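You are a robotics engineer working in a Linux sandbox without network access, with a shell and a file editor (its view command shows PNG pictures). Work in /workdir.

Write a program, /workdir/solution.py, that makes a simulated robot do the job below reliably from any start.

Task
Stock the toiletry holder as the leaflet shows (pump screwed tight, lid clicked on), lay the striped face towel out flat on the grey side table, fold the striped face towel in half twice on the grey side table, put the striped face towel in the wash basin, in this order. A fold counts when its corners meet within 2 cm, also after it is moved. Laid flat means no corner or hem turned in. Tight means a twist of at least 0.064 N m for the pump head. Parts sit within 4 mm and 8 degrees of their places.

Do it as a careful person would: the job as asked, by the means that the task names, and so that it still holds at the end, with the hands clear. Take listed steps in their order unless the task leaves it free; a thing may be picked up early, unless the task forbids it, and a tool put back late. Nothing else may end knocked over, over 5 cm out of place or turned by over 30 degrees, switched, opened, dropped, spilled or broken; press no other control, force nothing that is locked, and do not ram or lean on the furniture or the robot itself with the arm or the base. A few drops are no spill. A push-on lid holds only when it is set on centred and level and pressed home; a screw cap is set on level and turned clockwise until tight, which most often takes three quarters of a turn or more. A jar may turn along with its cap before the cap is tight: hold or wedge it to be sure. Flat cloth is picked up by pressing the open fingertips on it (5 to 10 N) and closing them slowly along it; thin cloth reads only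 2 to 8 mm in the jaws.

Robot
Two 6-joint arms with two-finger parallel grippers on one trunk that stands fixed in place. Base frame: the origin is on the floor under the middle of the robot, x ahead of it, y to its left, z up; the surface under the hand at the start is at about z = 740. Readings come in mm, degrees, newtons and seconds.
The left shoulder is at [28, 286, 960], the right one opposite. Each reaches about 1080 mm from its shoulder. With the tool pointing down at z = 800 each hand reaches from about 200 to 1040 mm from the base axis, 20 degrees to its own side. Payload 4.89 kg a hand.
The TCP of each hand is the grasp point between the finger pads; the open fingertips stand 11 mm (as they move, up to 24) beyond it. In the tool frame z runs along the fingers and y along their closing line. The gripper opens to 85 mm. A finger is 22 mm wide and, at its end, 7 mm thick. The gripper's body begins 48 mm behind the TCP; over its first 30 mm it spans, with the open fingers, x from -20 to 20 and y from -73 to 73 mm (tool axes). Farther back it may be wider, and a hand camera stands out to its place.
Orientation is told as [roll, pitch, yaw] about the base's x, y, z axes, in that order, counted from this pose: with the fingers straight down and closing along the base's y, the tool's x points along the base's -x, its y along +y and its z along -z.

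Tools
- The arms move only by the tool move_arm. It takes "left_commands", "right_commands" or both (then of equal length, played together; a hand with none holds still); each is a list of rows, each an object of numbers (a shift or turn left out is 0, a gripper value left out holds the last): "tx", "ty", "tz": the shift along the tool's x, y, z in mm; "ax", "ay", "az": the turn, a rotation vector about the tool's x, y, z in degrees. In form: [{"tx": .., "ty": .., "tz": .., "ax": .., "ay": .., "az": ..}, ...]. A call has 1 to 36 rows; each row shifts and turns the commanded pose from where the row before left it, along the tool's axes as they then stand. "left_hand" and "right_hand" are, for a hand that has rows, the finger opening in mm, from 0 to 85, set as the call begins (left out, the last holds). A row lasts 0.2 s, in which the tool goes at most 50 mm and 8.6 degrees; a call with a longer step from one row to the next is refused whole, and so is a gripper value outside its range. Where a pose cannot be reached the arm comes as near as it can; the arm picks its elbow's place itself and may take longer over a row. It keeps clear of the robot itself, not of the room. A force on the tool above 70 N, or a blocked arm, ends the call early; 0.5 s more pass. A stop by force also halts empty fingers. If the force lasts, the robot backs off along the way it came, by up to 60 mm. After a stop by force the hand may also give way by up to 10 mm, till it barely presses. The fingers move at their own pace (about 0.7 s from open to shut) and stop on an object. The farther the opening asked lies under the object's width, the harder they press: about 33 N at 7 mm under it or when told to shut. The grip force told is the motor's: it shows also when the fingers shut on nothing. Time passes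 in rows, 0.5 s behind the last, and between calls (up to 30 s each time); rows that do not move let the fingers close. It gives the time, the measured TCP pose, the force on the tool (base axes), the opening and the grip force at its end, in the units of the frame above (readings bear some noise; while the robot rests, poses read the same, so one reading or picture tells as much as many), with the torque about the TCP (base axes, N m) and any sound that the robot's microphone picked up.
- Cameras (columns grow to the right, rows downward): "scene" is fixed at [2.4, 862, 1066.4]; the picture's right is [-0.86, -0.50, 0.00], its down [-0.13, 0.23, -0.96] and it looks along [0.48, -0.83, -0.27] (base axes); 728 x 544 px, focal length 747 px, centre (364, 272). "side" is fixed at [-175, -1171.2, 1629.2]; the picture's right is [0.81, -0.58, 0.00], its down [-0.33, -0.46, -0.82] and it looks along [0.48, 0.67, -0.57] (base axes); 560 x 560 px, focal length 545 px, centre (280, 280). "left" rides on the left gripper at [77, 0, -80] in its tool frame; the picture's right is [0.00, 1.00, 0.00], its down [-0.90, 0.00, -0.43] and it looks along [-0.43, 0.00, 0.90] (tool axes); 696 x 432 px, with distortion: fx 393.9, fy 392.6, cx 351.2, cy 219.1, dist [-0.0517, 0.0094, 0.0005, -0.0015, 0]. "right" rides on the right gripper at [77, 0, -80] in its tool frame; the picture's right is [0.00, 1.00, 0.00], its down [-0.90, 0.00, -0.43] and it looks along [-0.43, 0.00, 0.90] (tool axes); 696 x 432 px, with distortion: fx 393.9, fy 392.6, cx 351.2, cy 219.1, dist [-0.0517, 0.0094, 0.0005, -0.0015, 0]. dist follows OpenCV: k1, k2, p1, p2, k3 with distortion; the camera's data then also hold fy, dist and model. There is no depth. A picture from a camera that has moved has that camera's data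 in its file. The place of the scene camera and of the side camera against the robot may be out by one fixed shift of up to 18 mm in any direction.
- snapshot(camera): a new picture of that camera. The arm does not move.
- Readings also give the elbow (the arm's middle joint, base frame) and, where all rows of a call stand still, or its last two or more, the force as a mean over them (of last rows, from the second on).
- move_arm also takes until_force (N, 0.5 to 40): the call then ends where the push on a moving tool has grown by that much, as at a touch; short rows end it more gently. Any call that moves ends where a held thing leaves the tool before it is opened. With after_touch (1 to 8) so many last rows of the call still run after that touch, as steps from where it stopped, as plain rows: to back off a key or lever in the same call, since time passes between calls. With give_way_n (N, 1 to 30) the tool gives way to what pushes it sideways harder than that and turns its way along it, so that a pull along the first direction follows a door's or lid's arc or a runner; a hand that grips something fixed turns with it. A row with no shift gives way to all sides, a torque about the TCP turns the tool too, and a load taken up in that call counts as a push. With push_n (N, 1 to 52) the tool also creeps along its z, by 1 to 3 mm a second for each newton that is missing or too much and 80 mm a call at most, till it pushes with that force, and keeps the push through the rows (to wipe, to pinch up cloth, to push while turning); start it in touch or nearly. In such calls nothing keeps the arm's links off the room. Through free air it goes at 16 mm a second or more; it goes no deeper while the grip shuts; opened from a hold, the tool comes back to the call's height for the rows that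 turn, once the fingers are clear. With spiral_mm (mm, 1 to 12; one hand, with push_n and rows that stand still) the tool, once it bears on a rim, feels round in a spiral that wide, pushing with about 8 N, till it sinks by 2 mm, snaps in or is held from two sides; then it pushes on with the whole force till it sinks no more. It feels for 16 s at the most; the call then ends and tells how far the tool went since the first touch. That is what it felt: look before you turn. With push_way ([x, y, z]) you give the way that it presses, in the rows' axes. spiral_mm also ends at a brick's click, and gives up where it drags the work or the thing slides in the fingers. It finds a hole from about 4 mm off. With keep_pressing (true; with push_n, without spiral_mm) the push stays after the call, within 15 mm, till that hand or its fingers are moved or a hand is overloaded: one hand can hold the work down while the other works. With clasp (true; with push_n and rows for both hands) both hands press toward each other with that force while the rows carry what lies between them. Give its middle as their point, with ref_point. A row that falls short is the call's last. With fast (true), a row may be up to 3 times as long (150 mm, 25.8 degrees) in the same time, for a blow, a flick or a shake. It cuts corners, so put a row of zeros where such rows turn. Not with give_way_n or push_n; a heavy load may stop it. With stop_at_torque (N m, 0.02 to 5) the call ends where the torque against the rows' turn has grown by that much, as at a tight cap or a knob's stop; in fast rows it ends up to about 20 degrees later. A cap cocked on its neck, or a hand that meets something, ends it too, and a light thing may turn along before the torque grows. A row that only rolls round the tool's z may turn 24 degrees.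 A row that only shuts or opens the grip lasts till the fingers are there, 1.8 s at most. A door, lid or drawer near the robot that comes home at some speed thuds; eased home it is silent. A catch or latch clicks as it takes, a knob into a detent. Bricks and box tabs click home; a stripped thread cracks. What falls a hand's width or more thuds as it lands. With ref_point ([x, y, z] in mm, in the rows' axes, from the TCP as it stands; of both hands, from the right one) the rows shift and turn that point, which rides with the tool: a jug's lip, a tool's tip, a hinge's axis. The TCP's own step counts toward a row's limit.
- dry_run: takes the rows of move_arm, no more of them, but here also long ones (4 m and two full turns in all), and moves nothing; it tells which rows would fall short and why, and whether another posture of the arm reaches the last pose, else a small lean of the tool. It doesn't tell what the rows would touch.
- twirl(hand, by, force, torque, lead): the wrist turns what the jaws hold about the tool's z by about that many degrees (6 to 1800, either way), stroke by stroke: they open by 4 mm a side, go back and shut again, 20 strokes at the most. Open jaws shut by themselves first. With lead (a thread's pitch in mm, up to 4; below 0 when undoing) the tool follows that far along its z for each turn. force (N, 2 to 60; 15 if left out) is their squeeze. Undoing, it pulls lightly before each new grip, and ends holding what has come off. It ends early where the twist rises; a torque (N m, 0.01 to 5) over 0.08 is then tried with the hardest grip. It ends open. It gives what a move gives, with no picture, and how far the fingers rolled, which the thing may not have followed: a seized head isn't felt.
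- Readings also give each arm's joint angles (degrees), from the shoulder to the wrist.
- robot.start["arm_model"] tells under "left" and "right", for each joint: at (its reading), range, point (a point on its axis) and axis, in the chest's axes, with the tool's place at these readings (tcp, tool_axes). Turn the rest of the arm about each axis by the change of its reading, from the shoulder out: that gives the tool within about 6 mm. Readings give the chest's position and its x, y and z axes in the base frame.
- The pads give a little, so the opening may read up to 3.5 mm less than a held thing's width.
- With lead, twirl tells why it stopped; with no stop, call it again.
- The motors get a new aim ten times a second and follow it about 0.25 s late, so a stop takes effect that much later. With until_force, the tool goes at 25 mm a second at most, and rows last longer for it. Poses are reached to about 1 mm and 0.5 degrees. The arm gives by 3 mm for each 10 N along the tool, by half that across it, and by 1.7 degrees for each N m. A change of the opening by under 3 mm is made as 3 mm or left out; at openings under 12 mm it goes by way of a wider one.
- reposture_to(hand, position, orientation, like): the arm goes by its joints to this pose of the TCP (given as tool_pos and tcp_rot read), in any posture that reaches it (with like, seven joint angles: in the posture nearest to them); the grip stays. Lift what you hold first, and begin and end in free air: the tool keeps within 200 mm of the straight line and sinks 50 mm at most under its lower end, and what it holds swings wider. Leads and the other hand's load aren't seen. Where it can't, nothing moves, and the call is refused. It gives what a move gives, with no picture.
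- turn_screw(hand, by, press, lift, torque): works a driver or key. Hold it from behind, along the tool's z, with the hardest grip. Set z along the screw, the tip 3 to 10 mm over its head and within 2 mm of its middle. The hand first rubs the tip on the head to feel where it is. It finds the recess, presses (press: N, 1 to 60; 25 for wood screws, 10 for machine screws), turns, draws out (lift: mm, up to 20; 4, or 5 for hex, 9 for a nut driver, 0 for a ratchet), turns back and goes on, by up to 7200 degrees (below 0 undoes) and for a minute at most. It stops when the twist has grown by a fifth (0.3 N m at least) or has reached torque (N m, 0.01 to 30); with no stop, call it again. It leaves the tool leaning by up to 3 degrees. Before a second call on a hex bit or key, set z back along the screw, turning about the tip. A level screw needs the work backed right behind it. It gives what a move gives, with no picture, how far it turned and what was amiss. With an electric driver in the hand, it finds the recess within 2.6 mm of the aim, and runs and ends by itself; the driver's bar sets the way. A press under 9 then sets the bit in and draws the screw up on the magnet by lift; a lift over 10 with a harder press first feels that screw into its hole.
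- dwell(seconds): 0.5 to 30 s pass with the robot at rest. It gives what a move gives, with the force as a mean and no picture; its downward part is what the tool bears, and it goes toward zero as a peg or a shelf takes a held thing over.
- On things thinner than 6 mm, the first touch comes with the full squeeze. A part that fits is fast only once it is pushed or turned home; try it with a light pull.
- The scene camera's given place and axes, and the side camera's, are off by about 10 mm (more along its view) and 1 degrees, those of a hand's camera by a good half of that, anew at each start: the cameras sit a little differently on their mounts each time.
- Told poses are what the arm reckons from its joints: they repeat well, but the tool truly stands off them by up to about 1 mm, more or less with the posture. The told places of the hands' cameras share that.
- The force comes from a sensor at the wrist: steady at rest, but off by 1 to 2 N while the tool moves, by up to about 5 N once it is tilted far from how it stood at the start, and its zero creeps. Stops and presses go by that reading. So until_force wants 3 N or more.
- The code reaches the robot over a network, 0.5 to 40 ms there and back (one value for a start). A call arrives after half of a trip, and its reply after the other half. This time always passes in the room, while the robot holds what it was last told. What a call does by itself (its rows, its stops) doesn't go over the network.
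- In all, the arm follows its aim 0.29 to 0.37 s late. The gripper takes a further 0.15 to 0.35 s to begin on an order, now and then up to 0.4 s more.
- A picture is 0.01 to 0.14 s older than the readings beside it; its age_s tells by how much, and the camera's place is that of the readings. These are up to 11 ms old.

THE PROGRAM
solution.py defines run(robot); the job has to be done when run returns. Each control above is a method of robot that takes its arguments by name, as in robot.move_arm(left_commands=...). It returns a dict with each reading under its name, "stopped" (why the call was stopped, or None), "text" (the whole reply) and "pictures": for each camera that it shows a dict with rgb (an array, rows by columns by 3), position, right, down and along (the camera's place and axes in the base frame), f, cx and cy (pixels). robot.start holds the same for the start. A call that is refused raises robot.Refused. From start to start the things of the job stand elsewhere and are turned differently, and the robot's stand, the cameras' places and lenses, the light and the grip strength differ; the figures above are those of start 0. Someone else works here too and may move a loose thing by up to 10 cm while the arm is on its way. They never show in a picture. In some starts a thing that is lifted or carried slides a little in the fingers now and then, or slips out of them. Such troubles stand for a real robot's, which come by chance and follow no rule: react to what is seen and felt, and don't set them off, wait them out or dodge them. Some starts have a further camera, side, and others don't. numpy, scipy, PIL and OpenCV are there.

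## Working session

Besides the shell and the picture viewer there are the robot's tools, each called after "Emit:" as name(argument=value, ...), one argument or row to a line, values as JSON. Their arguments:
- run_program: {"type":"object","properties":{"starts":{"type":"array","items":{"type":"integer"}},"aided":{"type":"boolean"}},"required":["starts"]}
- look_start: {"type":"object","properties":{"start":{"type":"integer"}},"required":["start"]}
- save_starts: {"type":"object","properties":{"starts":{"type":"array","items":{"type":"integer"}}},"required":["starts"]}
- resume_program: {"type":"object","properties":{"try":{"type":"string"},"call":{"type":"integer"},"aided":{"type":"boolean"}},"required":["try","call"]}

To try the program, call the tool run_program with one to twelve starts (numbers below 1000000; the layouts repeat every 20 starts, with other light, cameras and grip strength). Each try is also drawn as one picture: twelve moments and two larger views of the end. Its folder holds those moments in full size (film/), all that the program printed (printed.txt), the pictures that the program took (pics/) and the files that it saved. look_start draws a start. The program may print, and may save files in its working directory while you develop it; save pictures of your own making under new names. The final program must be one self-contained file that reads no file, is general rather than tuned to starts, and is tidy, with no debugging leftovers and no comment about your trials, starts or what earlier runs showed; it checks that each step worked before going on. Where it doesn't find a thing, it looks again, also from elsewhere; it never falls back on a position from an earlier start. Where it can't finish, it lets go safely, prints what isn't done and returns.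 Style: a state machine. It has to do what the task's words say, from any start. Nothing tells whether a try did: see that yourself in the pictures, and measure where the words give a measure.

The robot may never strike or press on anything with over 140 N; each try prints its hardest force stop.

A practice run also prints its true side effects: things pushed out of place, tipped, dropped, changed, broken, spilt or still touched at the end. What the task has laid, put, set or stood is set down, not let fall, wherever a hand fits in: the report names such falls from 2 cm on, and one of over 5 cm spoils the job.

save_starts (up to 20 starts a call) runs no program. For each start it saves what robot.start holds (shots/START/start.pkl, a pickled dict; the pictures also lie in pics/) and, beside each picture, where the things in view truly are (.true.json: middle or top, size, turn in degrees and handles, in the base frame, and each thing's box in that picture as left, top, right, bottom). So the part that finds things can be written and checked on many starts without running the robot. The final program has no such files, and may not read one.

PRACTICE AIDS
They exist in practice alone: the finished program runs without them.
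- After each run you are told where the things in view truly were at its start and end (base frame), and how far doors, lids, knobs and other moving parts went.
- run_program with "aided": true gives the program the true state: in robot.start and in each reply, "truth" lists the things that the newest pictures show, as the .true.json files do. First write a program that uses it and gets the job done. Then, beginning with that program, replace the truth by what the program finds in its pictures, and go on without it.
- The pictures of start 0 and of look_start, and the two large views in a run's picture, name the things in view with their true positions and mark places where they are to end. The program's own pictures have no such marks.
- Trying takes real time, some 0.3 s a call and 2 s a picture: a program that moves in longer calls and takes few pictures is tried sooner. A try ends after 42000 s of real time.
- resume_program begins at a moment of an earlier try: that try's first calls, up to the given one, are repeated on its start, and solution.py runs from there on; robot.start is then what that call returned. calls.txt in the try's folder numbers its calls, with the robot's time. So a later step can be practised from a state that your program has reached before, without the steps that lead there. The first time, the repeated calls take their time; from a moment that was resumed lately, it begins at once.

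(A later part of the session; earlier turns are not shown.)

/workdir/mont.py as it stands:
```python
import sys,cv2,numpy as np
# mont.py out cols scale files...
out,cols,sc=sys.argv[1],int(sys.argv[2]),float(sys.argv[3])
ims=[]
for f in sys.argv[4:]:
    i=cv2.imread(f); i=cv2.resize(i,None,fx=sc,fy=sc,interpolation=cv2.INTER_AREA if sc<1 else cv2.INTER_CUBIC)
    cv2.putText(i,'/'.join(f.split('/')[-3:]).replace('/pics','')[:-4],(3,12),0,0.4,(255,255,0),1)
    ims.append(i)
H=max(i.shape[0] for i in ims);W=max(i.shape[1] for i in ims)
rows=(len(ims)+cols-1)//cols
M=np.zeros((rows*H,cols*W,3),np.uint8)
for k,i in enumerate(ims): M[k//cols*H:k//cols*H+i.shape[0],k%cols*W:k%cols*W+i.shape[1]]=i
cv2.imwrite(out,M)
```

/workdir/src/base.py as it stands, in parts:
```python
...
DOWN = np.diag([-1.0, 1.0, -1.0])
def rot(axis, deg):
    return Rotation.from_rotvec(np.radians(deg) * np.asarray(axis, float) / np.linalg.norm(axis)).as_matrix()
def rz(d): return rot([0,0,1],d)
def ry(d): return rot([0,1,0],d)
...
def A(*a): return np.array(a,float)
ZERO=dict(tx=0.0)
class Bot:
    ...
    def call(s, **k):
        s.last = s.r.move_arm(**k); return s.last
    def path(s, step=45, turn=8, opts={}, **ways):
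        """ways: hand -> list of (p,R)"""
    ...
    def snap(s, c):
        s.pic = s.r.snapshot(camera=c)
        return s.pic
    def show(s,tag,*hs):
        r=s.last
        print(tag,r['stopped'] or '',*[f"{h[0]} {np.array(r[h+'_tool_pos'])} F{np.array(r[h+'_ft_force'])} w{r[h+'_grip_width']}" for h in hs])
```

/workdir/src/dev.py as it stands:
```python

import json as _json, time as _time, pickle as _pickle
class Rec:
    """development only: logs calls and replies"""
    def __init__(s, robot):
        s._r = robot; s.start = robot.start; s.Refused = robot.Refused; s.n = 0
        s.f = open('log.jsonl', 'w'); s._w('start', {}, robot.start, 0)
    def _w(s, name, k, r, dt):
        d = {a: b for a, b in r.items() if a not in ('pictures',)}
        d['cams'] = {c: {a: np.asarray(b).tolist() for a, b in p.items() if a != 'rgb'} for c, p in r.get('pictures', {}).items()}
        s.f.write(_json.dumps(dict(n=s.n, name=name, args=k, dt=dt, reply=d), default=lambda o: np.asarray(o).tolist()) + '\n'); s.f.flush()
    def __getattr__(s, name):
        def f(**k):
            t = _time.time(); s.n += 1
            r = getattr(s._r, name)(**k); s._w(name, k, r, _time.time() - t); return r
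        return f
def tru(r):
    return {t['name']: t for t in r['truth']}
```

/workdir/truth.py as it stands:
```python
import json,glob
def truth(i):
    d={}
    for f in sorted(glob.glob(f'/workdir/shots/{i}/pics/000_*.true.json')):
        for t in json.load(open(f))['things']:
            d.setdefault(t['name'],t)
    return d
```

```bash
cd /workdir; P=runs/003_start0; ls $P $P/pics | tr '\n' ' '; python3 mont.py v/a.png 2 0.8 $P/pics/01[1-9]_*.png; python3 -c "
import json
for l in open('$P/log.jsonl'):
    d=json.loads(l); print(d['n'],d['name'],round(d['dt'],1),d['reply'].get('time'),end=' | ')
"
```

```text
runs/003_start0: calls.txt film film.png log.jsonl pics printed.txt solution.py  runs/003_start0/pics: 000_left.json 000_left.png 000_right.json 000_right.png 000_scene.json 000_scene.png 000_side.json 000_side.png 014_left.json 014_left.png 015_right.json 015_right.png 017_scene.json 017_scene.png 018_side.json 018_side.png 019_left.json 019_left.png 020_right.json 020_right.png 025_scene.json 025_scene.png 026_side.json 026_side.png 027_left.json 027_left.png 028_right.json 028_right.png 0 start 0 0.0 | 1 move_arm 5.8 2.1 | 2 move_arm 5.0 3.2 | 3 move_arm 15.7 4.7 | 4 move_arm 21.4 6.2 | 5 move_arm 56.6 10.1 | 6 move_arm 24.1 12.0 | 7 move_arm 19.3 13.1 | 8 move_arm 24.2 14.2 | 9 move_arm 32.5 15.8 | 10 move_arm 77.1 19.3 | 11 snapshot 2.3 None | 12 snapshot 1.6 None | 13 move_arm 36.5 22.4 | 14 snapshot 1.5 None | 15 snapshot 2.0 None | 16 snapshot 2.0 None | 17 snapshot 1.7 None | 18 move_arm 10.6 23.5 | 19 move_arm 8.5 24.4 | 20 move_arm 8.5 25.3 | 21 move_arm 8.5 26.2 | 22 snapshot 1.6 None | 23 snapshot 1.3 None | 24 snapshot 1.4 None | 25 snapshot 1.5 None | 
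```

View /workdir/v/a.png

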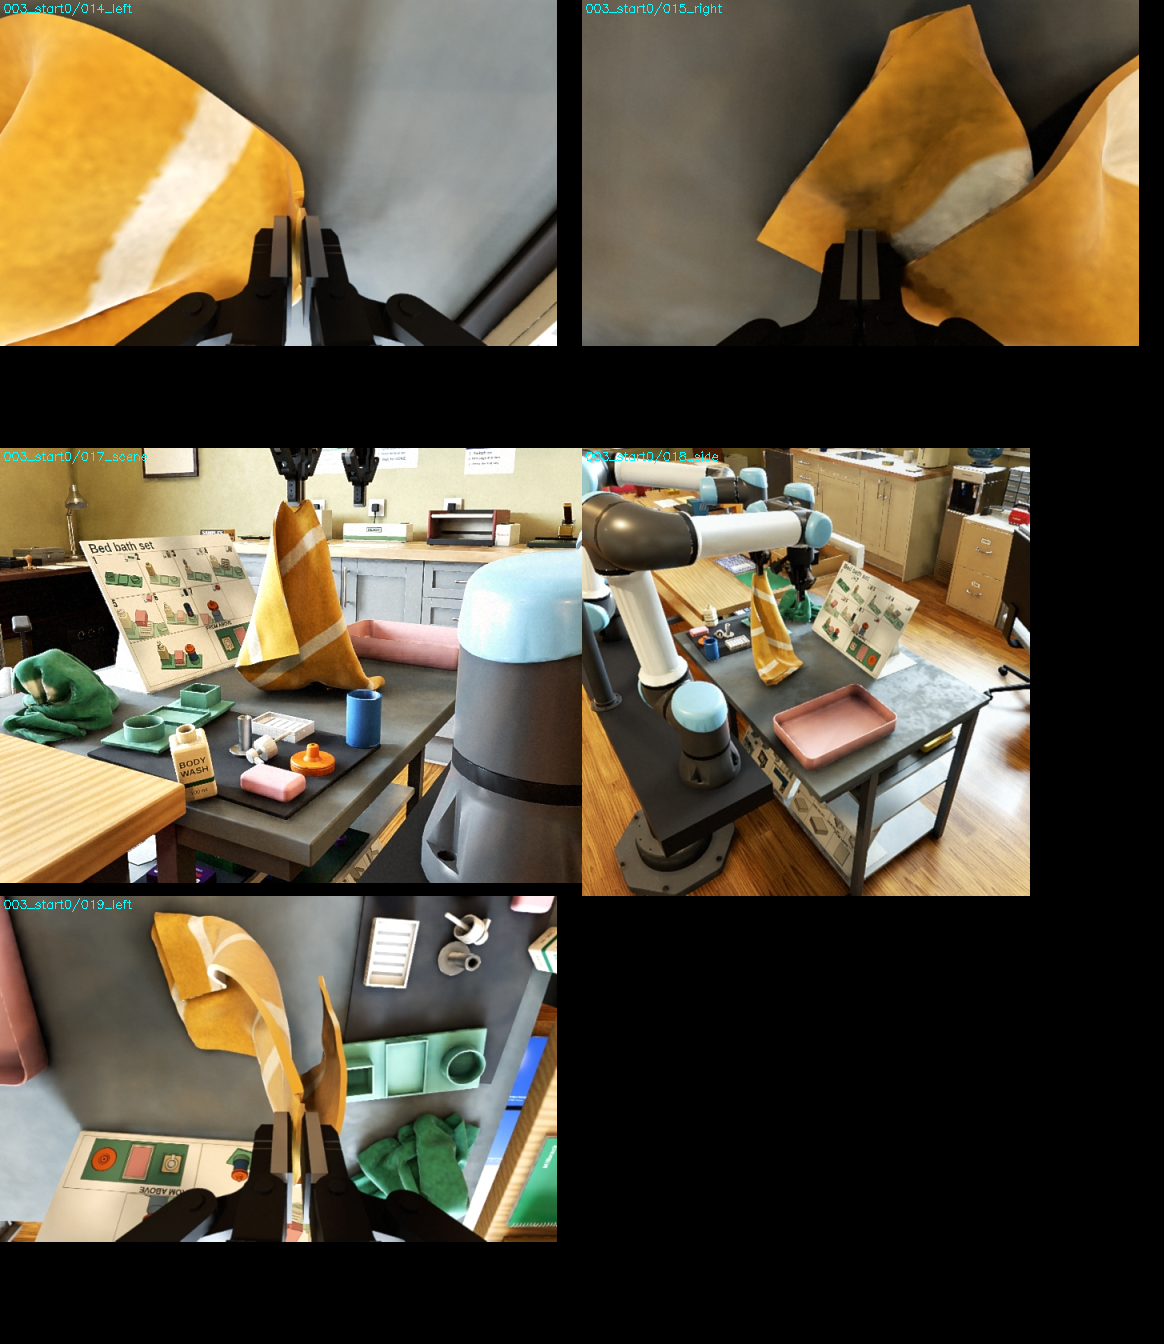

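```bash
cd /workdir; cat > src/x2.py <<'E'
def corners(r):
    t=tru(r)['striped face towel']; print('   corners',np.array(t['own_corners']).astype(int).tolist(),t['lies_open'],t['top_z'])
    return np.array(t['own_corners'])
def run(robot):
    robot=Rec(robot); b=Bot(robot)
    c=corners(robot.start)
    key=round(robot.start['left_tool_pos'][0])
    w,inn,tilt={535:(50,12,0),660:(50,12,12),493:(36,8,10),611:(70,25,12)}[key]
    print(w,inn,tilt)
    P={};R={}
    for h,k,bis in (('left',3,A(.32,-.95,0)),('right',2,A(-.45,.89,0))):
        yaw=math.degrees(math.atan(-bis[0]/bis[1]))
        R[h]=rot(np.cross(bis,[0,0,1]),tilt)@rz(yaw)@DOWN
        tip=c[k]+inn*bis; tip[2]=742+w/2*math.sin(math.radians(tilt))
        P[h]=tip-R[h][:,2]*21
    b.path(opts=dict(left_hand=w,right_hand=w),**{h:[(P[h]+[0,0,70],R[h]),(P[h]+[0,0,30],R[h]),(P[h]+[0,0,10],R[h])] for h in P}); b.show('over','left','right')
    b.call(left_commands=[ZERO]*4,right_commands=[ZERO]*4,push_n=7); b.show('push','left','right')
    b.snap('left');b.snap('right')
    b.call(left_commands=[ZERO]*1,right_commands=[ZERO]*1,push_n=7,left_hand=0,right_hand=0); b.show('shut','left','right')
    b.snap('left');b.snap('right')
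    x=c[:,0].mean()-20;y=c[:,1].mean()
    b.path(left=[([x,y+125,900],DOWN),([x,y+130,1090],DOWN)],right=[([x,y-125,900],DOWN),([x,y-130,1090],DOWN)],step=40)
    b.show('up','left','right')
    corners(b.snap('scene'));b.snap('side');b.snap('left');b.snap('right')
E
cat src/base.py src/dev.py src/x2.py > solution.py
```

```text
(no output)
```

Emit:
run_program(
  starts=[0,1,2,3],
  aided=true,
)

```text
start 0: the program ran to its end; ended at 9 s after 12 calls; force stops 0; side effects: wc towel is still touched; picture: runs/004_start0/film.png
truly, at the start (base frame, mm): toiletry holder middle [591.0, 197.0, 763.0], turned 98.0 degrees; body wash bottle middle [424.0, 360.0, 786.0], turned 135.0 degrees; soap dish middle [434.0, 147.0, 755.0], turned -93.0 degrees; guest soap middle [347.0, 311.0, 757.0], turned -93.0 degrees; sipping beaker middle [315.0, 124.0, 781.0], turned 3.0 degrees; pump head middle [396.0, 232.0, 764.0], turned 104.0 degrees; spout lid middle [338.0, 231.0, 761.0], turned -93.0 degrees; striped face towel middle [502.0, -110.0, 763.0], its own corners [[585.0, -27.0, 743.0], [505.0, -152.0, 742.0], [535.0, -220.0, 743.0], [437.0, 30.0, 746.0]], 28% lying open; grey side table top [610.0, -120.0, 740.0], turned -90.0 degrees; basin top [445.0, -445.0, 744.0], turned -93.0 degrees; bed bath leaflet middle [828.0, -127.0, 873.0], turned -94.0 degrees; pump stand middle [438.0, 232.0, 771.0], turned -93.0 degrees; toiletry board middle [458.0, 225.0, 743.0], turned -93.0 degrees; wash basin middle [445.0, -445.0, 765.0], turned -93.0 degrees; green school t-shirt middle [778.0, 244.0, 772.0], its own corners (two of the hem, then the upper outer ends) [[699.0, 240.0, 741.0], [771.0, 248.0, 741.0], [827.0, 146.0, 741.0],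 [723.0, 321.0, 741.0]], the middle of its top edge [862.0, 221.0, 745.0], 20% lying open
truly, at the end (base frame, mm): toiletry holder middle [591.0, 197.0, 763.0], turned 98.0 degrees; body wash bottle middle [424.0, 360.0, 786.0], turned 135.0 degrees; soap dish middle [434.0, 147.0, 755.0], turned -93.0 degrees; guest soap middle [347.0, 311.0, 757.0], turned -93.0 degrees; sipping beaker middle [315.0, 124.0, 781.0], turned 3.0 degrees; pump head middle [396.0, 232.0, 764.0], turned 104.0 degrees; spout lid middle [338.0, 231.0, 761.0], turned -93.0 degrees; striped face towel middle [507.0, -120.0, 767.0], its own corners [[590.0, -18.0, 743.0], [512.0, -168.0, 742.0], [542.0, -247.0, 745.0], [480.0, 30.0, 843.0]], 32% lying open; grey side table top [610.0, -120.0, 740.0], turned -90.0 degrees; basin top [445.0, -445.0, 744.0], turned -93.0 degrees; toiletry board middle [458.0, 225.0, 743.0], turned -93.0 degrees; pump stand middle [438.0, 232.0, 771.0], turned -93.0 degrees; wash basin middle [445.0, -445.0, 765.0], turned -93.0 degrees; bed bath leaflet middle [828.0, -127.0, 873.0], turned -94.0 degrees; supplies mat middle [532.0, 130.0, 527.0], turned 0.0 degrees; chalk pack middle [526.0, 182.0, 540.0], turned -2.0 degrees
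   corners [[585, -27, 743], [505, -152, 742], [535, -220, 743], [437, 30, 746]] 0.28 805.0
50 12 0
over  l [440.7  18.4 773.4] F[0.  0.  0.2] w50.4 r [ 529.9 -209.3  774.1] F[ 1.1 -0.1  4. ] w50.4
push  l [440.5  18.5 764.3] F[-0.2  0.5  3.1] w50.4 r [ 529.7 -209.3  772.5] F[ 1.6 -0.3  5.5] w50.4
shut  l [441.5  17.7 766.8] F[ 0.7 -1.7  7.3] w4.3 r [ 529.7 -208.9  772.3] F[-0.5  0.   6.7] w0.0
up stopped in row 3 (right hand): the held thing left the tool; the commanded pose is now the measured one l [478.2  28.7 857.4] F[-0.1 -0.1  0.3] w4.3 r [ 505.5 -214.7  859.4] F[ 0.6  0.1 -0.1] w0.0
   corners [[590, -18, 743], [512, -168, 742], [542, -246, 745], [479, 30, 843]] 0.32 843.0

start 1: the program ran to its end; ended at 11 s after 12 calls; force stops 0; side effects: wc towel is still touched; picture: runs/004_start1/film.png
truly, at the start (base frame, mm): toiletry holder middle [510.0, 225.0, 763.0], turned -90.0 degrees; body wash bottle middle [370.0, 323.0, 787.0], turned 42.0 degrees; soap dish middle [390.0, 145.0, 755.0], turned -90.0 degrees; guest soap middle [287.0, 339.0, 757.0], turned -54.0 degrees; sipping beaker middle [260.0, 106.0, 781.0], turned 82.0 degrees; pump head middle [415.0, 254.0, 764.0], turned 8.0 degrees; spout lid middle [290.0, 224.0, 761.0], turned -90.0 degrees; striped face towel middle [466.0, -134.0, 765.0], its own corners [[530.0, -21.0, 743.0], [462.0, -179.0, 742.0], [507.0, -246.0, 743.0], [373.0, -8.0, 746.0]], 28% lying open; grey side table top [560.0, -120.0, 740.0], turned -90.0 degrees; basin top [471.0, -450.0, 744.0], turned -84.0 degrees; green school t-shirt middle [728.0, 245.0, 772.0], its own corners (two of the hem, then the upper outer ends) [[649.0, 240.0, 741.0], [721.0, 248.0, 741.0], [777.0, 146.0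, 741.0], [673.0, 322.0, 741.0]], the middle of its top edge [812.0, 222.0, 745.0], 20% lying open; wash basin middle [471.0, -450.0, 765.0], turned -84.0 degrees; bed bath leaflet middle [784.0, -130.0, 873.0], turned -87.0 degrees; spiral notebook middle [745.0, 550.0, 783.0], turned -180.0 degrees; pump stand middle [390.0, 231.0, 771.0], turned -90.0 degrees; toiletry board middle [410.0, 225.0, 743.0], turned -90.0 degrees
truly, at the end (base frame, mm): toiletry holder middle [510.0, 225.0, 763.0], turned -90.0 degrees; body wash bottle middle [370.0, 323.0, 787.0], turned 42.0 degrees; soap dish middle [390.0, 145.0, 755.0], turned -90.0 degrees; guest soap middle [287.0, 339.0, 757.0], turned -54.0 degrees; sipping beaker middle [260.0, 106.0, 781.0], turned 82.0 degrees; pump head middle [415.0, 254.0, 764.0], turned 8.0 degrees; spout lid middle [290.0, 224.0, 761.0], turned -90.0 degrees; striped face towel middle [442.0, -118.0, 911.0], its own corners [[413.0, 83.0, 814.0], [362.0, -284.0, 829.0], [436.0, -243.0, 1065.0], [450.0, 16.0, 1068.0]], 23% lying open; grey side table top [560.0, -120.0, 740.0], turned -90.0 degrees; basin top [471.0, -450.0, 744.0], turned -84.0 degrees; pump stand middle [390.0, 231.0, 771.0], turned -90.0 degrees; wash basin middle [471.0, -450.0, 765.0], turned -84.0 degrees; toiletry board middle [410.0, 225.0, 743.0], turned -90.0 degrees; bed bath leaflet middle [784.0, -130.0, 873.0], turned -87.0 degrees
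   corners [[530, -21, 743], [462, -179, 742], [507, -246, 743], [373, -8, 746]] 0.28 809.0
50 12 12
over  l [374.9 -15.6 778. ] F[ 0.1  0.7 -0.4] w50.4 r [ 504.2 -239.2  777.4] F[ 0.  -0.7  1. ] w50.4
push  l [376.4 -17.3 768.7] F[-0.5  0.8 -0.5] w50.4 r [ 503.7 -237.6  770.3] F[ 0.3 -0.5  2. ] w50.4
shut  l [376.4 -18.1 766.2] F[-0.5  1.5  7.3] w2.0 r [ 503.1 -236.2  767.4] F[0.  0.9 6.1] w3.6
up  l [ 449.1   16.4 1086.8] F[ 0.  -0.5 -0.5] w2.0 r [ 447.6 -243.4 1088. ] F[ 0.1 -0.2 -0.6] w3.2
   corners [[420, 85, 812], [369, -293, 829], [436, -243, 1065], [450, 16, 1068]] 0.22 1078.0

start 2: the program ran to its end; ended at 10 s after 12 calls; force stops 0; side effects: wc towel is still touched; picture: runs/004_start2/film.png
truly, at the start (base frame, mm): toiletry holder middle [570.0, 323.0, 763.0], turned -95.0 degrees; body wash bottle middle [471.0, 436.0, 787.0], turned -109.0 degrees; soap dish middle [444.0, 253.0, 755.0], turned -95.0 degrees; guest soap middle [299.0, 435.0, 755.0], turned -22.0 degrees; sipping beaker middle [320.0, 240.0, 781.0], turned -166.0 degrees; pump head middle [437.0, 318.0, 765.0], turned -29.0 degrees; spout lid middle [316.0, 326.0, 761.0], turned -112.0 degrees; striped face towel middle [499.0, -30.0, 765.0], its own corners [[581.0, 46.0, 743.0], [495.0, -81.0, 742.0], [531.0, -145.0, 743.0], [419.0, 98.0, 746.0]], 28% lying open; grey side table top [610.0, -20.0, 740.0], turned -90.0 degrees; basin top [490.0, -395.0, 744.0], turned -90.0 degrees; pump stand middle [451.0, 339.0, 771.0], turned -95.0 degrees; toiletry board middle [470.0, 331.0, 743.0], turned -95.0 degrees; bed bath leaflet middle [775.0, -18.0, 873.0], turned -85.0 degrees; wash basin middle [490.0, -395.0, 765.0], turned -90.0 degrees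; green school t-shirt middle [778.0, 344.0, 772.0], its own corners (two of the hem, then the upper outer ends) [[699.0, 340.0, 741.0], [771.0, 348.0, 741.0], [827.0, 246.0, 741.0], [723.0, 421.0, 741.0]], the middle of its top edge [862.0, 321.0, 745.0], 20% lying open
truly, at the end (base frame, mm): toiletry holder middle [570.0, 323.0, 763.0], turned -95.0 degrees; body wash bottle middle [471.0, 436.0, 787.0], turned -109.0 degrees; soap dish middle [444.0, 253.0, 755.0], turned -95.0 degrees; guest soap middle [299.0, 435.0, 755.0], turned -22.0 degrees; sipping beaker middle [320.0, 240.0, 781.0], turned -166.0 degrees; pump head middle [437.0, 318.0, 765.0], turned -29.0 degrees; spout lid middle [316.0, 326.0, 761.0], turned -112.0 degrees; striped face towel middle [490.0, -20.0, 903.0], its own corners [[488.0, 176.0, 811.0], [415.0, -126.0, 813.0], [487.0, -150.0, 1065.0], [487.0, 109.0, 1069.0]], 26% lying open; grey side table top [610.0, -20.0, 740.0], turned -90.0 degrees; basin top [490.0, -395.0, 744.0], turned -90.0 degrees; pump stand middle [451.0, 339.0, 771.0], turned -95.0 degrees; bed bath leaflet middle [775.0, -18.0, 873.0], turned -85.0 degrees; toiletry board middle [470.0, 331.0, 743.0], turned -95.0 degrees; wash basin middle [490.0, -395.0, 765.0], turned -90.0 degrees
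   corners [[581, 46, 743], [495, -81, 742], [531, -145, 743], [419, 98, 746]] 0.28 805.0
36 8 10
over  l [419.7  93.9 776.3] F[ 0.2 -0.5  0.8] w35.9 r [ 529.4 -141.   775.8] F[-0.1  0.7 -0.7] w35.9
push  l [420.3  93.1 767.9] F[-0.3 -0.2  0.6] w35.9 r [ 528.2 -139.4  766.7] F[-1.2  0.3  3.8] w35.9
shut  l [420.8  92.4 765.4] F[-1.4  0.4  6.3] w1.9 r [ 528.3 -138.9  766.2] F[-1.6  0.5  6.7] w2.2
up  l [ 486.1  108.9 1088.2] F[-0.2 -0.2 -0.9] w1.9 r [ 486.1 -150.2 1086.7] F[-0.7  0.8  0.2] w2.2
   corners [[448, 159, 813], [415, -161, 812], [487, -150, 1065], [487, 109, 1069]] 0.25 1069.0

start 3: the program ran to its end; ended at 9 s after 12 calls; force stops 0; side effects: wc towel is still touched; picture: runs/004_start3/film.png
truly, at the start (base frame, mm): toiletry holder middle [656.0, 205.0, 761.0], turned -93.0 degrees; body wash bottle middle [495.0, 388.0, 787.0], turned -75.0 degrees; soap dish middle [512.0, 211.0, 755.0], turned 76.0 degrees; guest soap middle [357.0, 162.0, 757.0], turned -19.0 degrees; sipping beaker middle [623.0, 374.0, 781.0], turned -122.0 degrees; pump head middle [520.0, 305.0, 758.0], turned -162.0 degrees; spout lid middle [354.0, 286.0, 761.0], turned 141.0 degrees; striped face towel middle [568.0, -63.0, 765.0], its own corners [[642.0, 39.0, 743.0], [569.0, -107.0, 742.0], [618.0, -165.0, 746.0], [507.0, 82.0, 746.0]], 28% lying open; grey side table top [660.0, -70.0, 740.0], turned -90.0 degrees; basin top [511.0, -422.0, 744.0], turned -89.0 degrees; bed bath leaflet middle [861.0, -42.0, 873.0], turned -93.0 degrees; pump stand middle [488.0, 289.0, 771.0], turned -91.0 degrees; toiletry board middle [508.0, 283.0, 743.0], turned -91.0 degrees; green school t-shirt middle [828.0, 295.0, 772.0], its own corners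 (two of the hem, then the upper outer ends) [[749.0, 290.0, 741.0], [821.0, 298.0, 741.0], [877.0, 196.0, 741.0], [773.0, 372.0, 741.0]], the middle of its top edge [912.0, 272.0, 745.0], 20% lying open; wash basin middle [511.0, -422.0, 765.0], turned -89.0 degrees
truly, at the end (base frame, mm): toiletry holder middle [656.0, 205.0, 761.0], turned -93.0 degrees; body wash bottle middle [495.0, 388.0, 787.0], turned -75.0 degrees; soap dish middle [512.0, 211.0, 755.0], turned 76.0 degrees; guest soap middle [357.0, 162.0, 757.0], turned -19.0 degrees; sipping beaker middle [623.0, 374.0, 781.0], turned -122.0 degrees; pump head middle [520.0, 305.0, 758.0], turned -162.0 degrees; spout lid middle [354.0, 286.0, 761.0], turned 141.0 degrees; striped face towel middle [565.0, -103.0, 783.0], its own corners [[657.0, -1.0, 743.0], [599.0, -187.0, 743.0], [578.0, -185.0, 839.0], [520.0, 72.0, 749.0]], 33% lying open; grey side table top [660.0, -70.0, 740.0], turned -90.0 degrees; basin top [511.0, -422.0, 744.0], turned -89.0 degrees; toiletry board middle [508.0, 283.0, 743.0], turned -91.0 degrees; pump stand middle [488.0, 289.0, 771.0], turned -91.0 degrees; wash basin middle [511.0, -422.0, 765.0], turned -89.0 degrees; bed bath leaflet middle [861.0, -42.0, 873.0], turned -93.0 degrees; green school t-shirt middle [828.0, 295.0, 772.0], its own corners (two of the hem, then the upper outer ends) [[749.0, 290.0, 741.0], [821.0, 298.0, 741.0], [877.0, 196.0, 741.0], [773.0, 372.0, 741.0]], the middle of its top edge [912.0, 272.0, 745.0], 20% lying open; folded green t-shirt middle [660.0, -384.0, 562.0], turned -89.0 degrees
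   corners [[642, 39, 743], [569, -107, 742], [618, -165, 746], [507, 82, 746]] 0.28 810.0
70 25 12
over  l [512.8  61.9 779.8] F[0.6 0.  0.2] w70.5 r [ 608.8 -147.3  780.4] F[-0.2 -0.1  1.5] w70.5
push  l [514.2  60.4 770.9] F[0.3 0.4 0.2] w70.5 r [ 608.7 -146.6  776.2] F[-0.4 -0.6  2.8] w70.5
shut  l [514.4  59.3 766. ] F[-0.9  1.1  7.1] w0.8 r [ 608.  -145.2  777. ] F[-0.4  1.5  8. ] w7.3
up stopped in row 4 (left hand): the held thing left the tool; the commanded pose is now the measured one l [559.   83.3 881.6] F[-0.5  0.1 -0.6] w0.0 r [ 568.6 -160.6  883. ] F[-0.7  0.4 -0.4] w6.5
   corners [[657, -1, 743], [597, -194, 745], [577, -185, 839], [520, 72, 749]] 0.33 871.0
```

```bash
cd /workdir; ls runs; cat > times.py <<'E'
import json,sys
for P in sys.argv[1:]:
    t=0;tot=0;o=[]
    for l in open(P+'/log.jsonl'):
        d=json.loads(l); tot+=d['dt']
        if d['reply'].get('time'): o.append(f"{d['reply']['time']-t:.1f}/{d['dt']:.0f}"); t=d['reply']['time']
    print(P,'sim',t,'real',round(tot),' '.join(o[:14]))
E
python3 times.py runs/00[4-9]*
```

```text
002_start0
003_start0
004_start0
004_start1
004_start2
004_start3
runs/004_start0 sim 8.6 real 113 2.5/11 1.5/16 3.2/52 1.4/18
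runs/004_start1 sim 10.8 real 124 3.3/12 1.4/16 3.6/53 2.5/30
runs/004_start2 sim 9.4 real 102 2.9/10 1.5/13 2.4/31 2.6/32
runs/004_start3 sim 8.6 real 122 2.6/11 1.5/19 2.9/49 1.6/26
```

```bash
cd /workdir; ls -l --time-style=full-iso runs/004*/log.jsonl runs/004*/film.png runs/004*/solution.py| awk '{print $7,$9}'; ls runs/004_start1/pics/*.png | tr '\n' ' '; P=runs/004_start; python3 mont.py v/a.png 4 0.5 $(for s in 1 2; do ls $P$s/pics/*.png | grep -v 000_; done)
```

```text
00:00:00.000000000 runs/004_start0/film.png
03:40:51.686558723 runs/004_start0/log.jsonl
03:38:58.076144100 runs/004_start0/solution.py
00:00:00.000000000 runs/004_start1/film.png
03:41:00.798559108 runs/004_start1/log.jsonl
03:38:55.719407485 runs/004_start1/solution.py
00:00:00.000000000 runs/004_start2/film.png
03:40:40.174558238 runs/004_start2/log.jsonl
03:38:57.398421916 runs/004_start2/solution.py
00:00:00.000000000 runs/004_start3/film.png
03:41:03.302559213 runs/004_start3/log.jsonl
03:39:00.128238328 runs/004_start3/solution.py
runs/004_start1/pics/000_left.png runs/004_start1/pics/000_right.png runs/004_start1/pics/000_scene.png runs/004_start1/pics/000_side.png runs/004_start1/pics/003_left.png runs/004_start1/pics/004_right.png runs/004_start1/pics/007_left.png runs/004_start1/pics/008_right.png runs/004_start1/pics/010_scene.png runs/004_start1/pics/011_side.png runs/004_start1/pics/012_left.png runs/004_start1/pics/013_right.png 
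```

View /workdir/v/a.png

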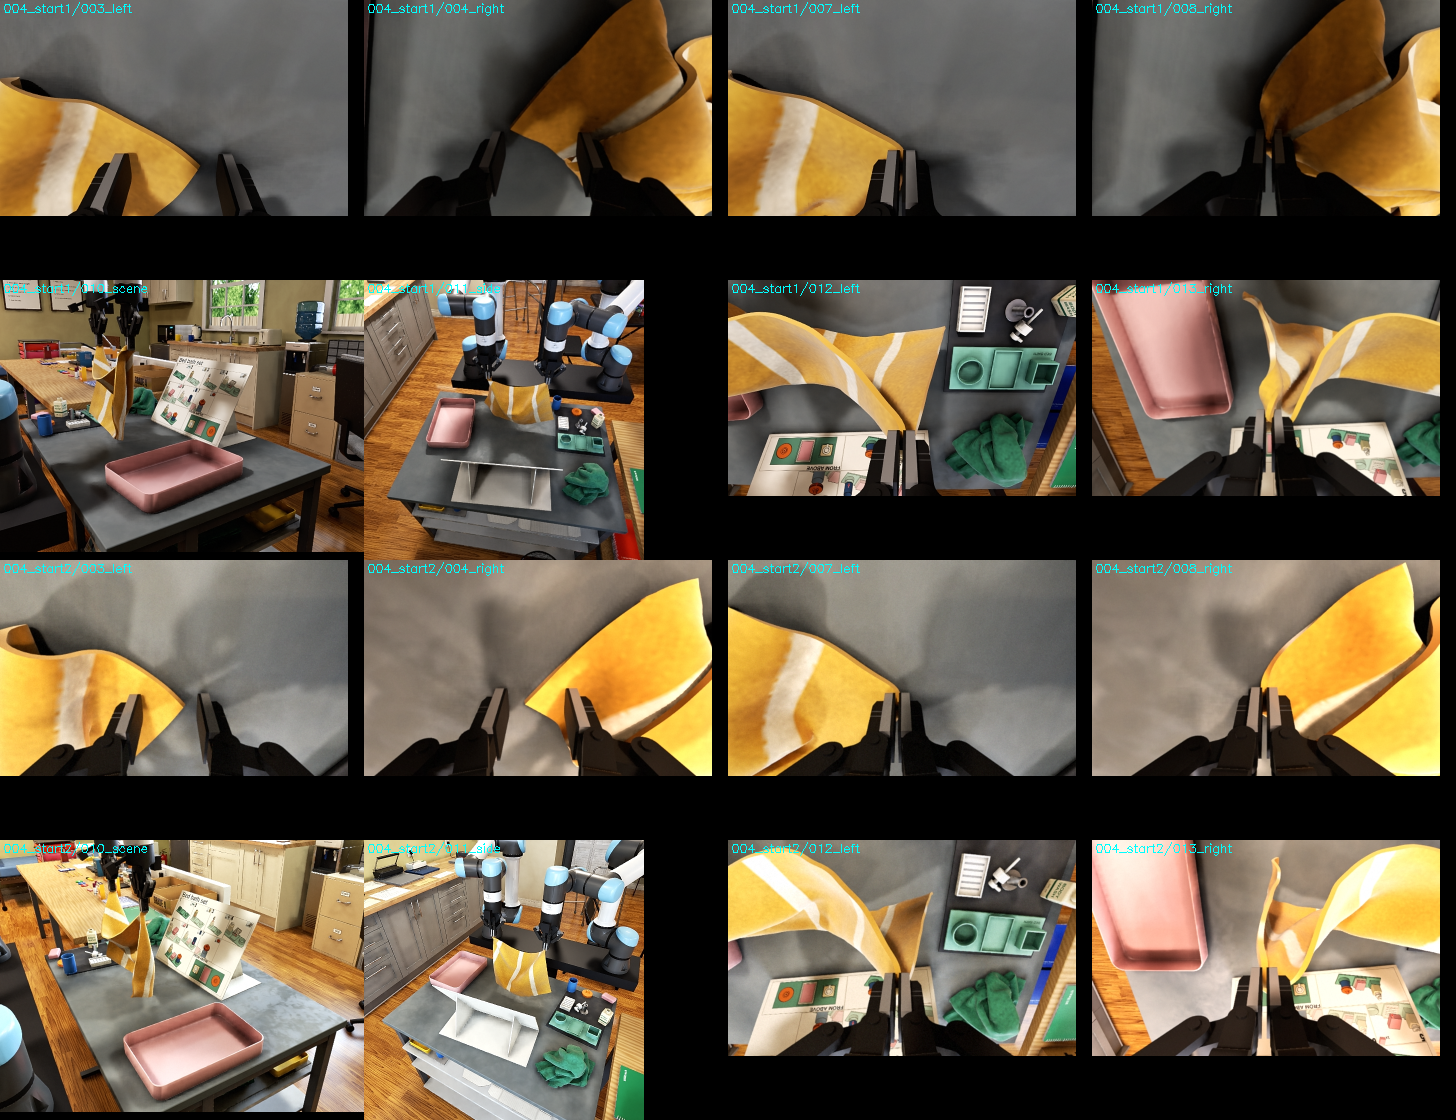

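```bash
cd /workdir; cat > src/x2.py <<'E'
def corners(r):
    t=tru(r)['striped face towel']; print('   corners',np.array(t['own_corners']).astype(int).tolist(),t['lies_open'],t['top_z'])
    return np.array(t['own_corners'])
def run(robot):
    robot=Rec(robot); b=Bot(robot)
    x=560;y=-50
    RL=rz(45)@DOWN;RR=rz(-45)@DOWN
    b.path(left=[([x,y+150,1070],RL)],right=[([x,y-150,1070],RR)],step=25); b.show('150','left','right')
    f0=b.last['left_ft_force'][1]-b.last['right_ft_force'][1]
    for d in range(160,220,8):
        b.path(left=[([x,y+d,1070],RL)],right=[([x,y-d,1070],RR)]); b.show(str(d),'left','right')
        if b.last['left_ft_force'][1]-b.last['right_ft_force'][1]-f0<-3.5: break
    corners(b.snap('side'));b.snap('left');b.snap('right')
    d-=5
    W=[(630,1050),(630,1020),(500,890),(380,790),(340,772)]
    b.path(left=[([x,y+d,z],RL) for x,z in W],right=[([x,y-d,z],RR) for x,z in W],step=30); b.show('laid','left','right')
    corners(b.snap('side'));b.snap('left');b.snap('right')
    b.call(left_commands=[ZERO]*1,right_commands=[ZERO]*1,left_hand=36,right_hand=36)
    b.path(left=[([340,y+d,830],RL),([500,y+250,1100],ry(20)@DOWN)],right=[([340,y-d,830],RR),([500,y-50,1080],ry(20)@DOWN)],step=48)
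    corners(b.snap('side'));b.snap('left');b.snap('right')
E
cat src/base.py src/dev.py src/x2.py > solution.py
```

```text
(no output)
```

Emit:
resume_program(
  try="004_start2",
  call=8,
  aided=true,
)

```text
start 2: the program ran to its end; ended at 28 s after 20 calls; force stops 0; side effects: none; picture: runs/005_start2/film.png
truly, at the start (base frame, mm): toiletry holder middle [570.0, 323.0, 763.0], turned -95.0 degrees; body wash bottle middle [471.0, 436.0, 787.0], turned -109.0 degrees; soap dish middle [444.0, 253.0, 755.0], turned -95.0 degrees; guest soap middle [299.0, 435.0, 755.0], turned -22.0 degrees; sipping beaker middle [320.0, 240.0, 781.0], turned -166.0 degrees; pump head middle [437.0, 318.0, 765.0], turned -29.0 degrees; spout lid middle [316.0, 326.0, 761.0], turned -112.0 degrees; striped face towel middle [499.0, -30.0, 765.0], its own corners [[581.0, 46.0, 743.0], [495.0, -81.0, 742.0], [531.0, -145.0, 743.0], [419.0, 98.0, 746.0]], 28% lying open; grey side table top [610.0, -20.0, 740.0], turned -90.0 degrees; basin top [490.0, -395.0, 744.0], turned -90.0 degrees; pump stand middle [451.0, 339.0, 771.0], turned -95.0 degrees; toiletry board middle [470.0, 331.0, 743.0], turned -95.0 degrees; bed bath leaflet middle [775.0, -18.0, 873.0], turned -85.0 degrees; wash basin middle [490.0, -395.0, 765.0], turned -90.0 degrees; green school t-shirt middle [778.0, 344.0, 772.0], its own corners (two of the hem, then the upper outer ends) [[699.0, 340.0, 741.0], [771.0, 348.0, 741.0], [827.0, 246.0, 741.0], [723.0, 421.0, 741.0]], the middle of its top edge [862.0, 321.0, 745.0], 20% lying open
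truly, at the end (base frame, mm): toiletry holder middle [570.0, 323.0, 763.0], turned -95.0 degrees; body wash bottle middle [471.0, 436.0, 787.0], turned -109.0 degrees; soap dish middle [444.0, 253.0, 755.0], turned -95.0 degrees; guest soap middle [299.0, 435.0, 755.0], turned -22.0 degrees; sipping beaker middle [320.0, 240.0, 781.0], turned -166.0 degrees; pump head middle [437.0, 318.0, 765.0], turned -29.0 degrees; spout lid middle [316.0, 326.0, 761.0], turned -112.0 degrees; striped face towel middle [458.0, -53.0, 744.0], its own corners [[575.0, 148.0, 743.0], [530.0, -264.0, 743.0], [300.0, -243.0, 747.0], [337.0, 160.0, 749.0]], 91% lying open; grey side table top [610.0, -20.0, 740.0], turned -90.0 degrees; basin top [490.0, -395.0, 744.0], turned -90.0 degrees; pump stand middle [451.0, 339.0, 771.0], turned -95.0 degrees; bed bath leaflet middle [775.0, -18.0, 873.0], turned -85.0 degrees; toiletry board middle [470.0, 331.0, 743.0], turned -95.0 degrees; wash basin middle [490.0, -395.0, 765.0], turned -90.0 degrees
150  l [ 560.6  100.3 1070.2] F[-0.7  0.  -0.3] w1.9 r [ 559.5 -200.3 1070.3] F[-0.5  1.  -0.4] w2.2
160  l [ 559.   109.3 1069.7] F[ 0.2 -0.9  0. ] w1.9 r [ 560.3 -209.8 1069.7] F[-0.1  0.8  0.2] w2.2
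168  l [ 560.3  118.6 1070.5] F[ 0.  -0.8 -0.2] w1.9 r [ 560.4 -217.7 1070.1] F[0.2 1.  0.1] w2.2
176  l [ 560.6  125.5 1069.4] F[ 0.  -0.9 -0.8] w1.9 r [ 559.6 -226.5 1070.3] F[ 0.2  0.8 -0.4] w2.2
184  l [ 559.8  133.9 1070.2] F[ 0.3 -0.7  0. ] w1.9 r [ 560.  -233.7 1069.2] F[-0.4  0.6 -0.5] w2.2
192  l [ 560.4  141.9 1070. ] F[-0.3 -0.9  0.3] w1.9 r [ 560.2 -242.  1070.8] F[-0.5  0.8  0.3] w2.2
200  l [ 559.6  150.  1069.8] F[ 0.1 -2.5 -0.6] w1.9 r [ 559.7 -250.2 1069.8] F[-0.3  2.  -0.4] w2.2
208  l [ 559.8  157.6 1070.7] F[-0.1 -4.4 -0.8] w1.9 r [ 559.9 -257.2 1069.9] F[-0.3  4.4  0. ] w2.2
   corners [[584, 167, 783], [546, -242, 783], [561, -258, 1049], [560, 158, 1051]] 0.07 1051.0
laid  l [341.2 155.3 770.7] F[ 0.3 -2.4  0. ] w1.9 r [ 339.8 -253.7  775.2] F[2.1 2.4 7.7] w3.0
   corners [[575, 148, 743], [532, -264, 743], [341, -255, 753], [342, 156, 751]] 0.87 756.0
   corners [[575, 148, 743], [530, -264, 743], [300, -243, 747], [337, 160, 749]] 0.91 755.0
```

```bash
cd /workdir; P=runs/005_start2; python3 mont.py v/a.png 3 0.7 $(ls $P/pics/*.png | tail -9); python3 times.py $P
```

```text
runs/005_start2 sim 27.7 real 157 9.4/0 1.9/15 0.9/6 1.0/9 1.0/8 0.9/6 0.9/6 0.9/6 0.9/9 4.6/40 2.7/21 2.6/13
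```

View /workdir/v/a.png

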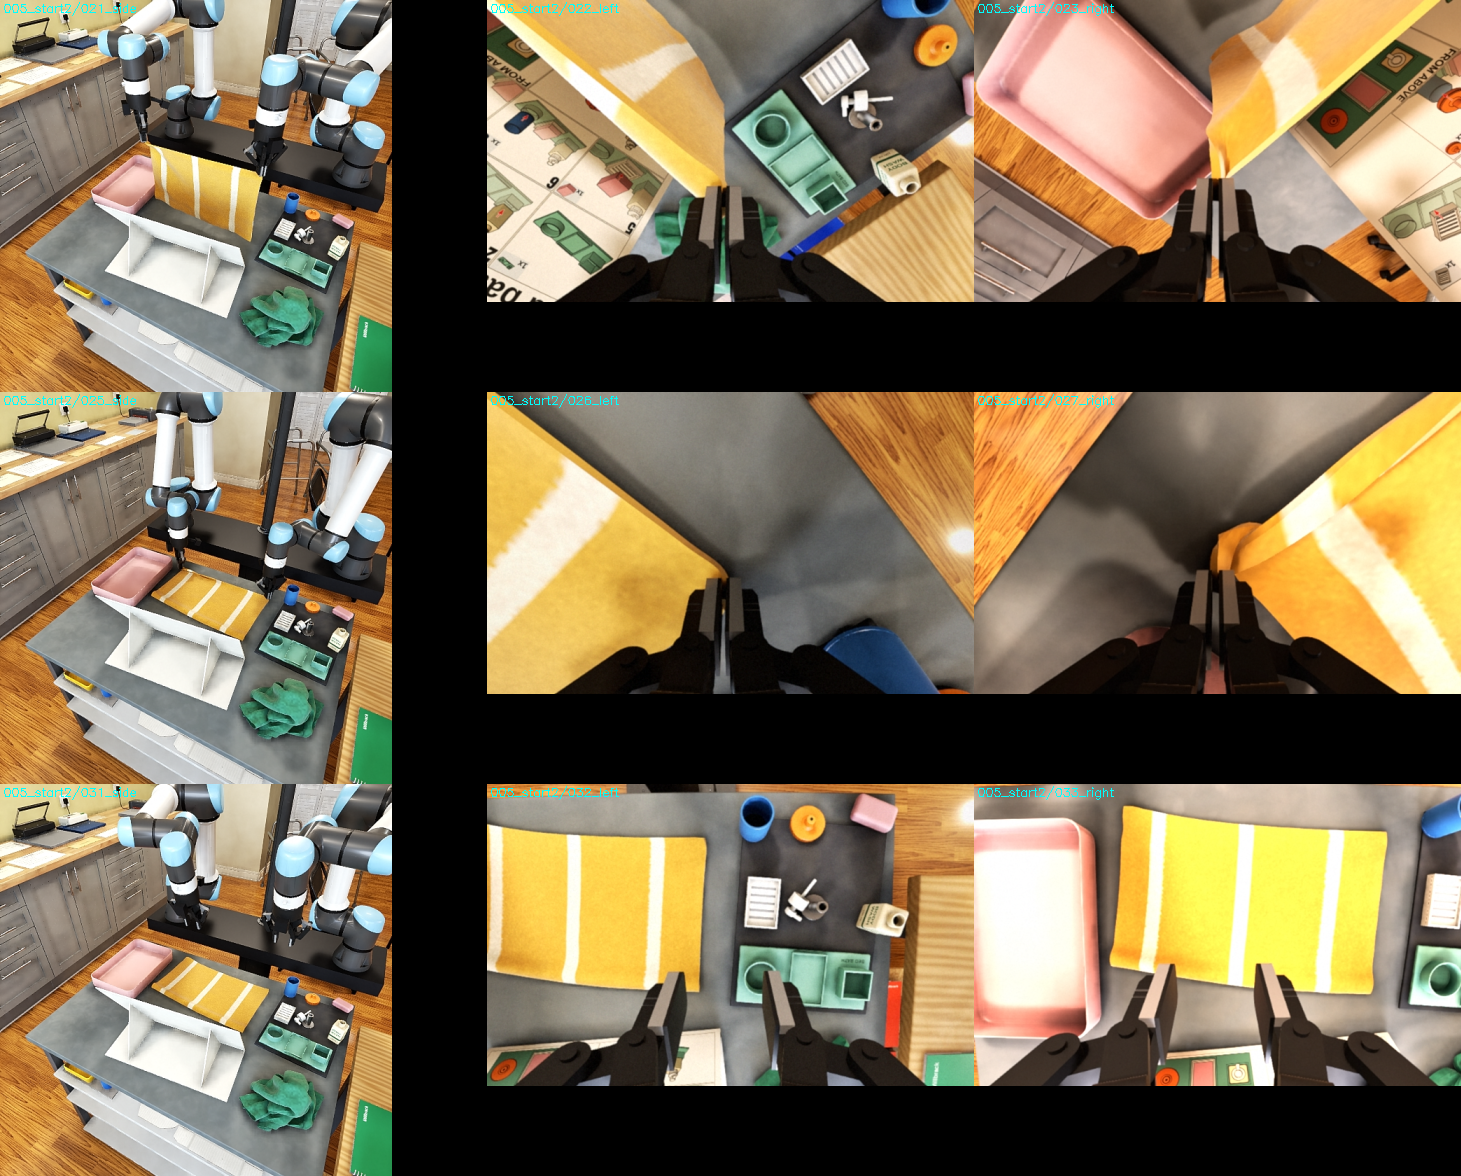

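```bash
cd /workdir
cat > /tmp/a.py <<'E'
from truth import *
import numpy as np
def sdf(P,t,k='centre'):
    a=np.radians(t['yaw']);c=np.array(t[k][:2]);d=P-c
    u=np.abs(d@[np.cos(a),np.sin(a)])-t['size'][0]/2;v=np.abs(d@[-np.sin(a),np.cos(a)])-t['size'][1]/2
    return np.hypot(np.maximum(u,0),np.maximum(v,0))+np.minimum(np.maximum(u,v),0)
L,W=415,268
s=np.linspace(-.5,.5,21)
per=np.vstack([np.c_[s*0+e*W/2,s*L] for e in(-1,1)]+[np.c_[s*W,s*0+e*L/2] for e in(-1,1)])
for i in range(20):
    T=truth(i);tb=T['grey side table'];res=[]
    X,Y=np.meshgrid(np.arange(-250,50,4)+tb['top'][0],np.arange(-80,120,2)+tb['top'][1]);C=np.c_[X.ravel(),Y.ravel()]
    for rng in (range(-12,13,2),range(78,103,2)):
        best=(-99,)
        for th in rng:
            a=np.radians(th);Q=per@np.array([[np.cos(a),np.sin(a)],[-np.sin(a),np.cos(a)]])
            P=C[:,None]+Q
            d=np.minimum.reduce([sdf(P,T[n]) for n in('toiletry board','toiletry holder','wash basin','bed bath leaflet')]+[-sdf(P,tb,'top')]).min(1)
            k=d.argmax()
            if d[k]>best[0]: best=(round(d[k]),th,(C[k]-tb['top'][:2]).tolist())
        res.append(best)
    print(i,res)
E
PYTHONPATH=. python3 /tmp/a.py
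```

```text
0 [(9, 0, [-202.0, 4.0]), (23, 86, [-106.0, 44.0])]
1 [(16, 0, [-194.0, 2.0]), (26, 92, [-106.0, -54.0])]
2 [(38, -2, [-166.0, -20.0]), (-4, 90, [-142.0, -80.0])]
3 [(10, 2, [-194.0, -28.0]), (12, 88, [-118.0, 22.0])]
4 [(20, 0, [-190.0, -26.0]), (15, 90, [-122.0, -80.0])]
5 [(8, 0, [-198.0, -6.0]), (30, 88, [-102.0, 46.0])]
6 [(24, 0, [-186.0, -6.0]), (14, 90, [-122.0, -80.0])]
7 [(22, 0, [-58.0, -4.0]), (24, 90, [-110.0, -70.0])]
8 [(9, 2, [-194.0, 10.0]), (31, 90, [-106.0, -26.0])]
9 [(25, 2, [-158.0, -8.0]), (7, 94, [-122.0, -80.0])]
10 [(17, -4, [-74.0, -6.0]), (10, 88, [-122.0, 78.0])]
11 [(-6, 2, [-210.0, -14.0]), (19, 90, [-118.0, 2.0])]
12 [(24, -2, [-106.0, -8.0]), (4, 90, [-134.0, 64.0])]
13 [(13, 0, [-54.0, 4.0]), (16, 90, [-122.0, -60.0])]
14 [(2, -2, [-198.0, -34.0]), (20, 90, [-118.0, -80.0])]
15 [(27, -4, [-94.0, -18.0]), (12, 96, [-110.0, -80.0])]
16 [(35, 0, [-158.0, -18.0]), (-20, 90, [-154.0, -80.0])]
17 [(26, 0, [-182.0, -8.0]), (-15, 92, [-146.0, -80.0])]
18 [(20, 0, [-74.0, -4.0]), (9, 90, [-126.0, -80.0])]
19 [(13, -10, [-78.0, -16.0]), (12, 90, [-126.0, 36.0])]
```

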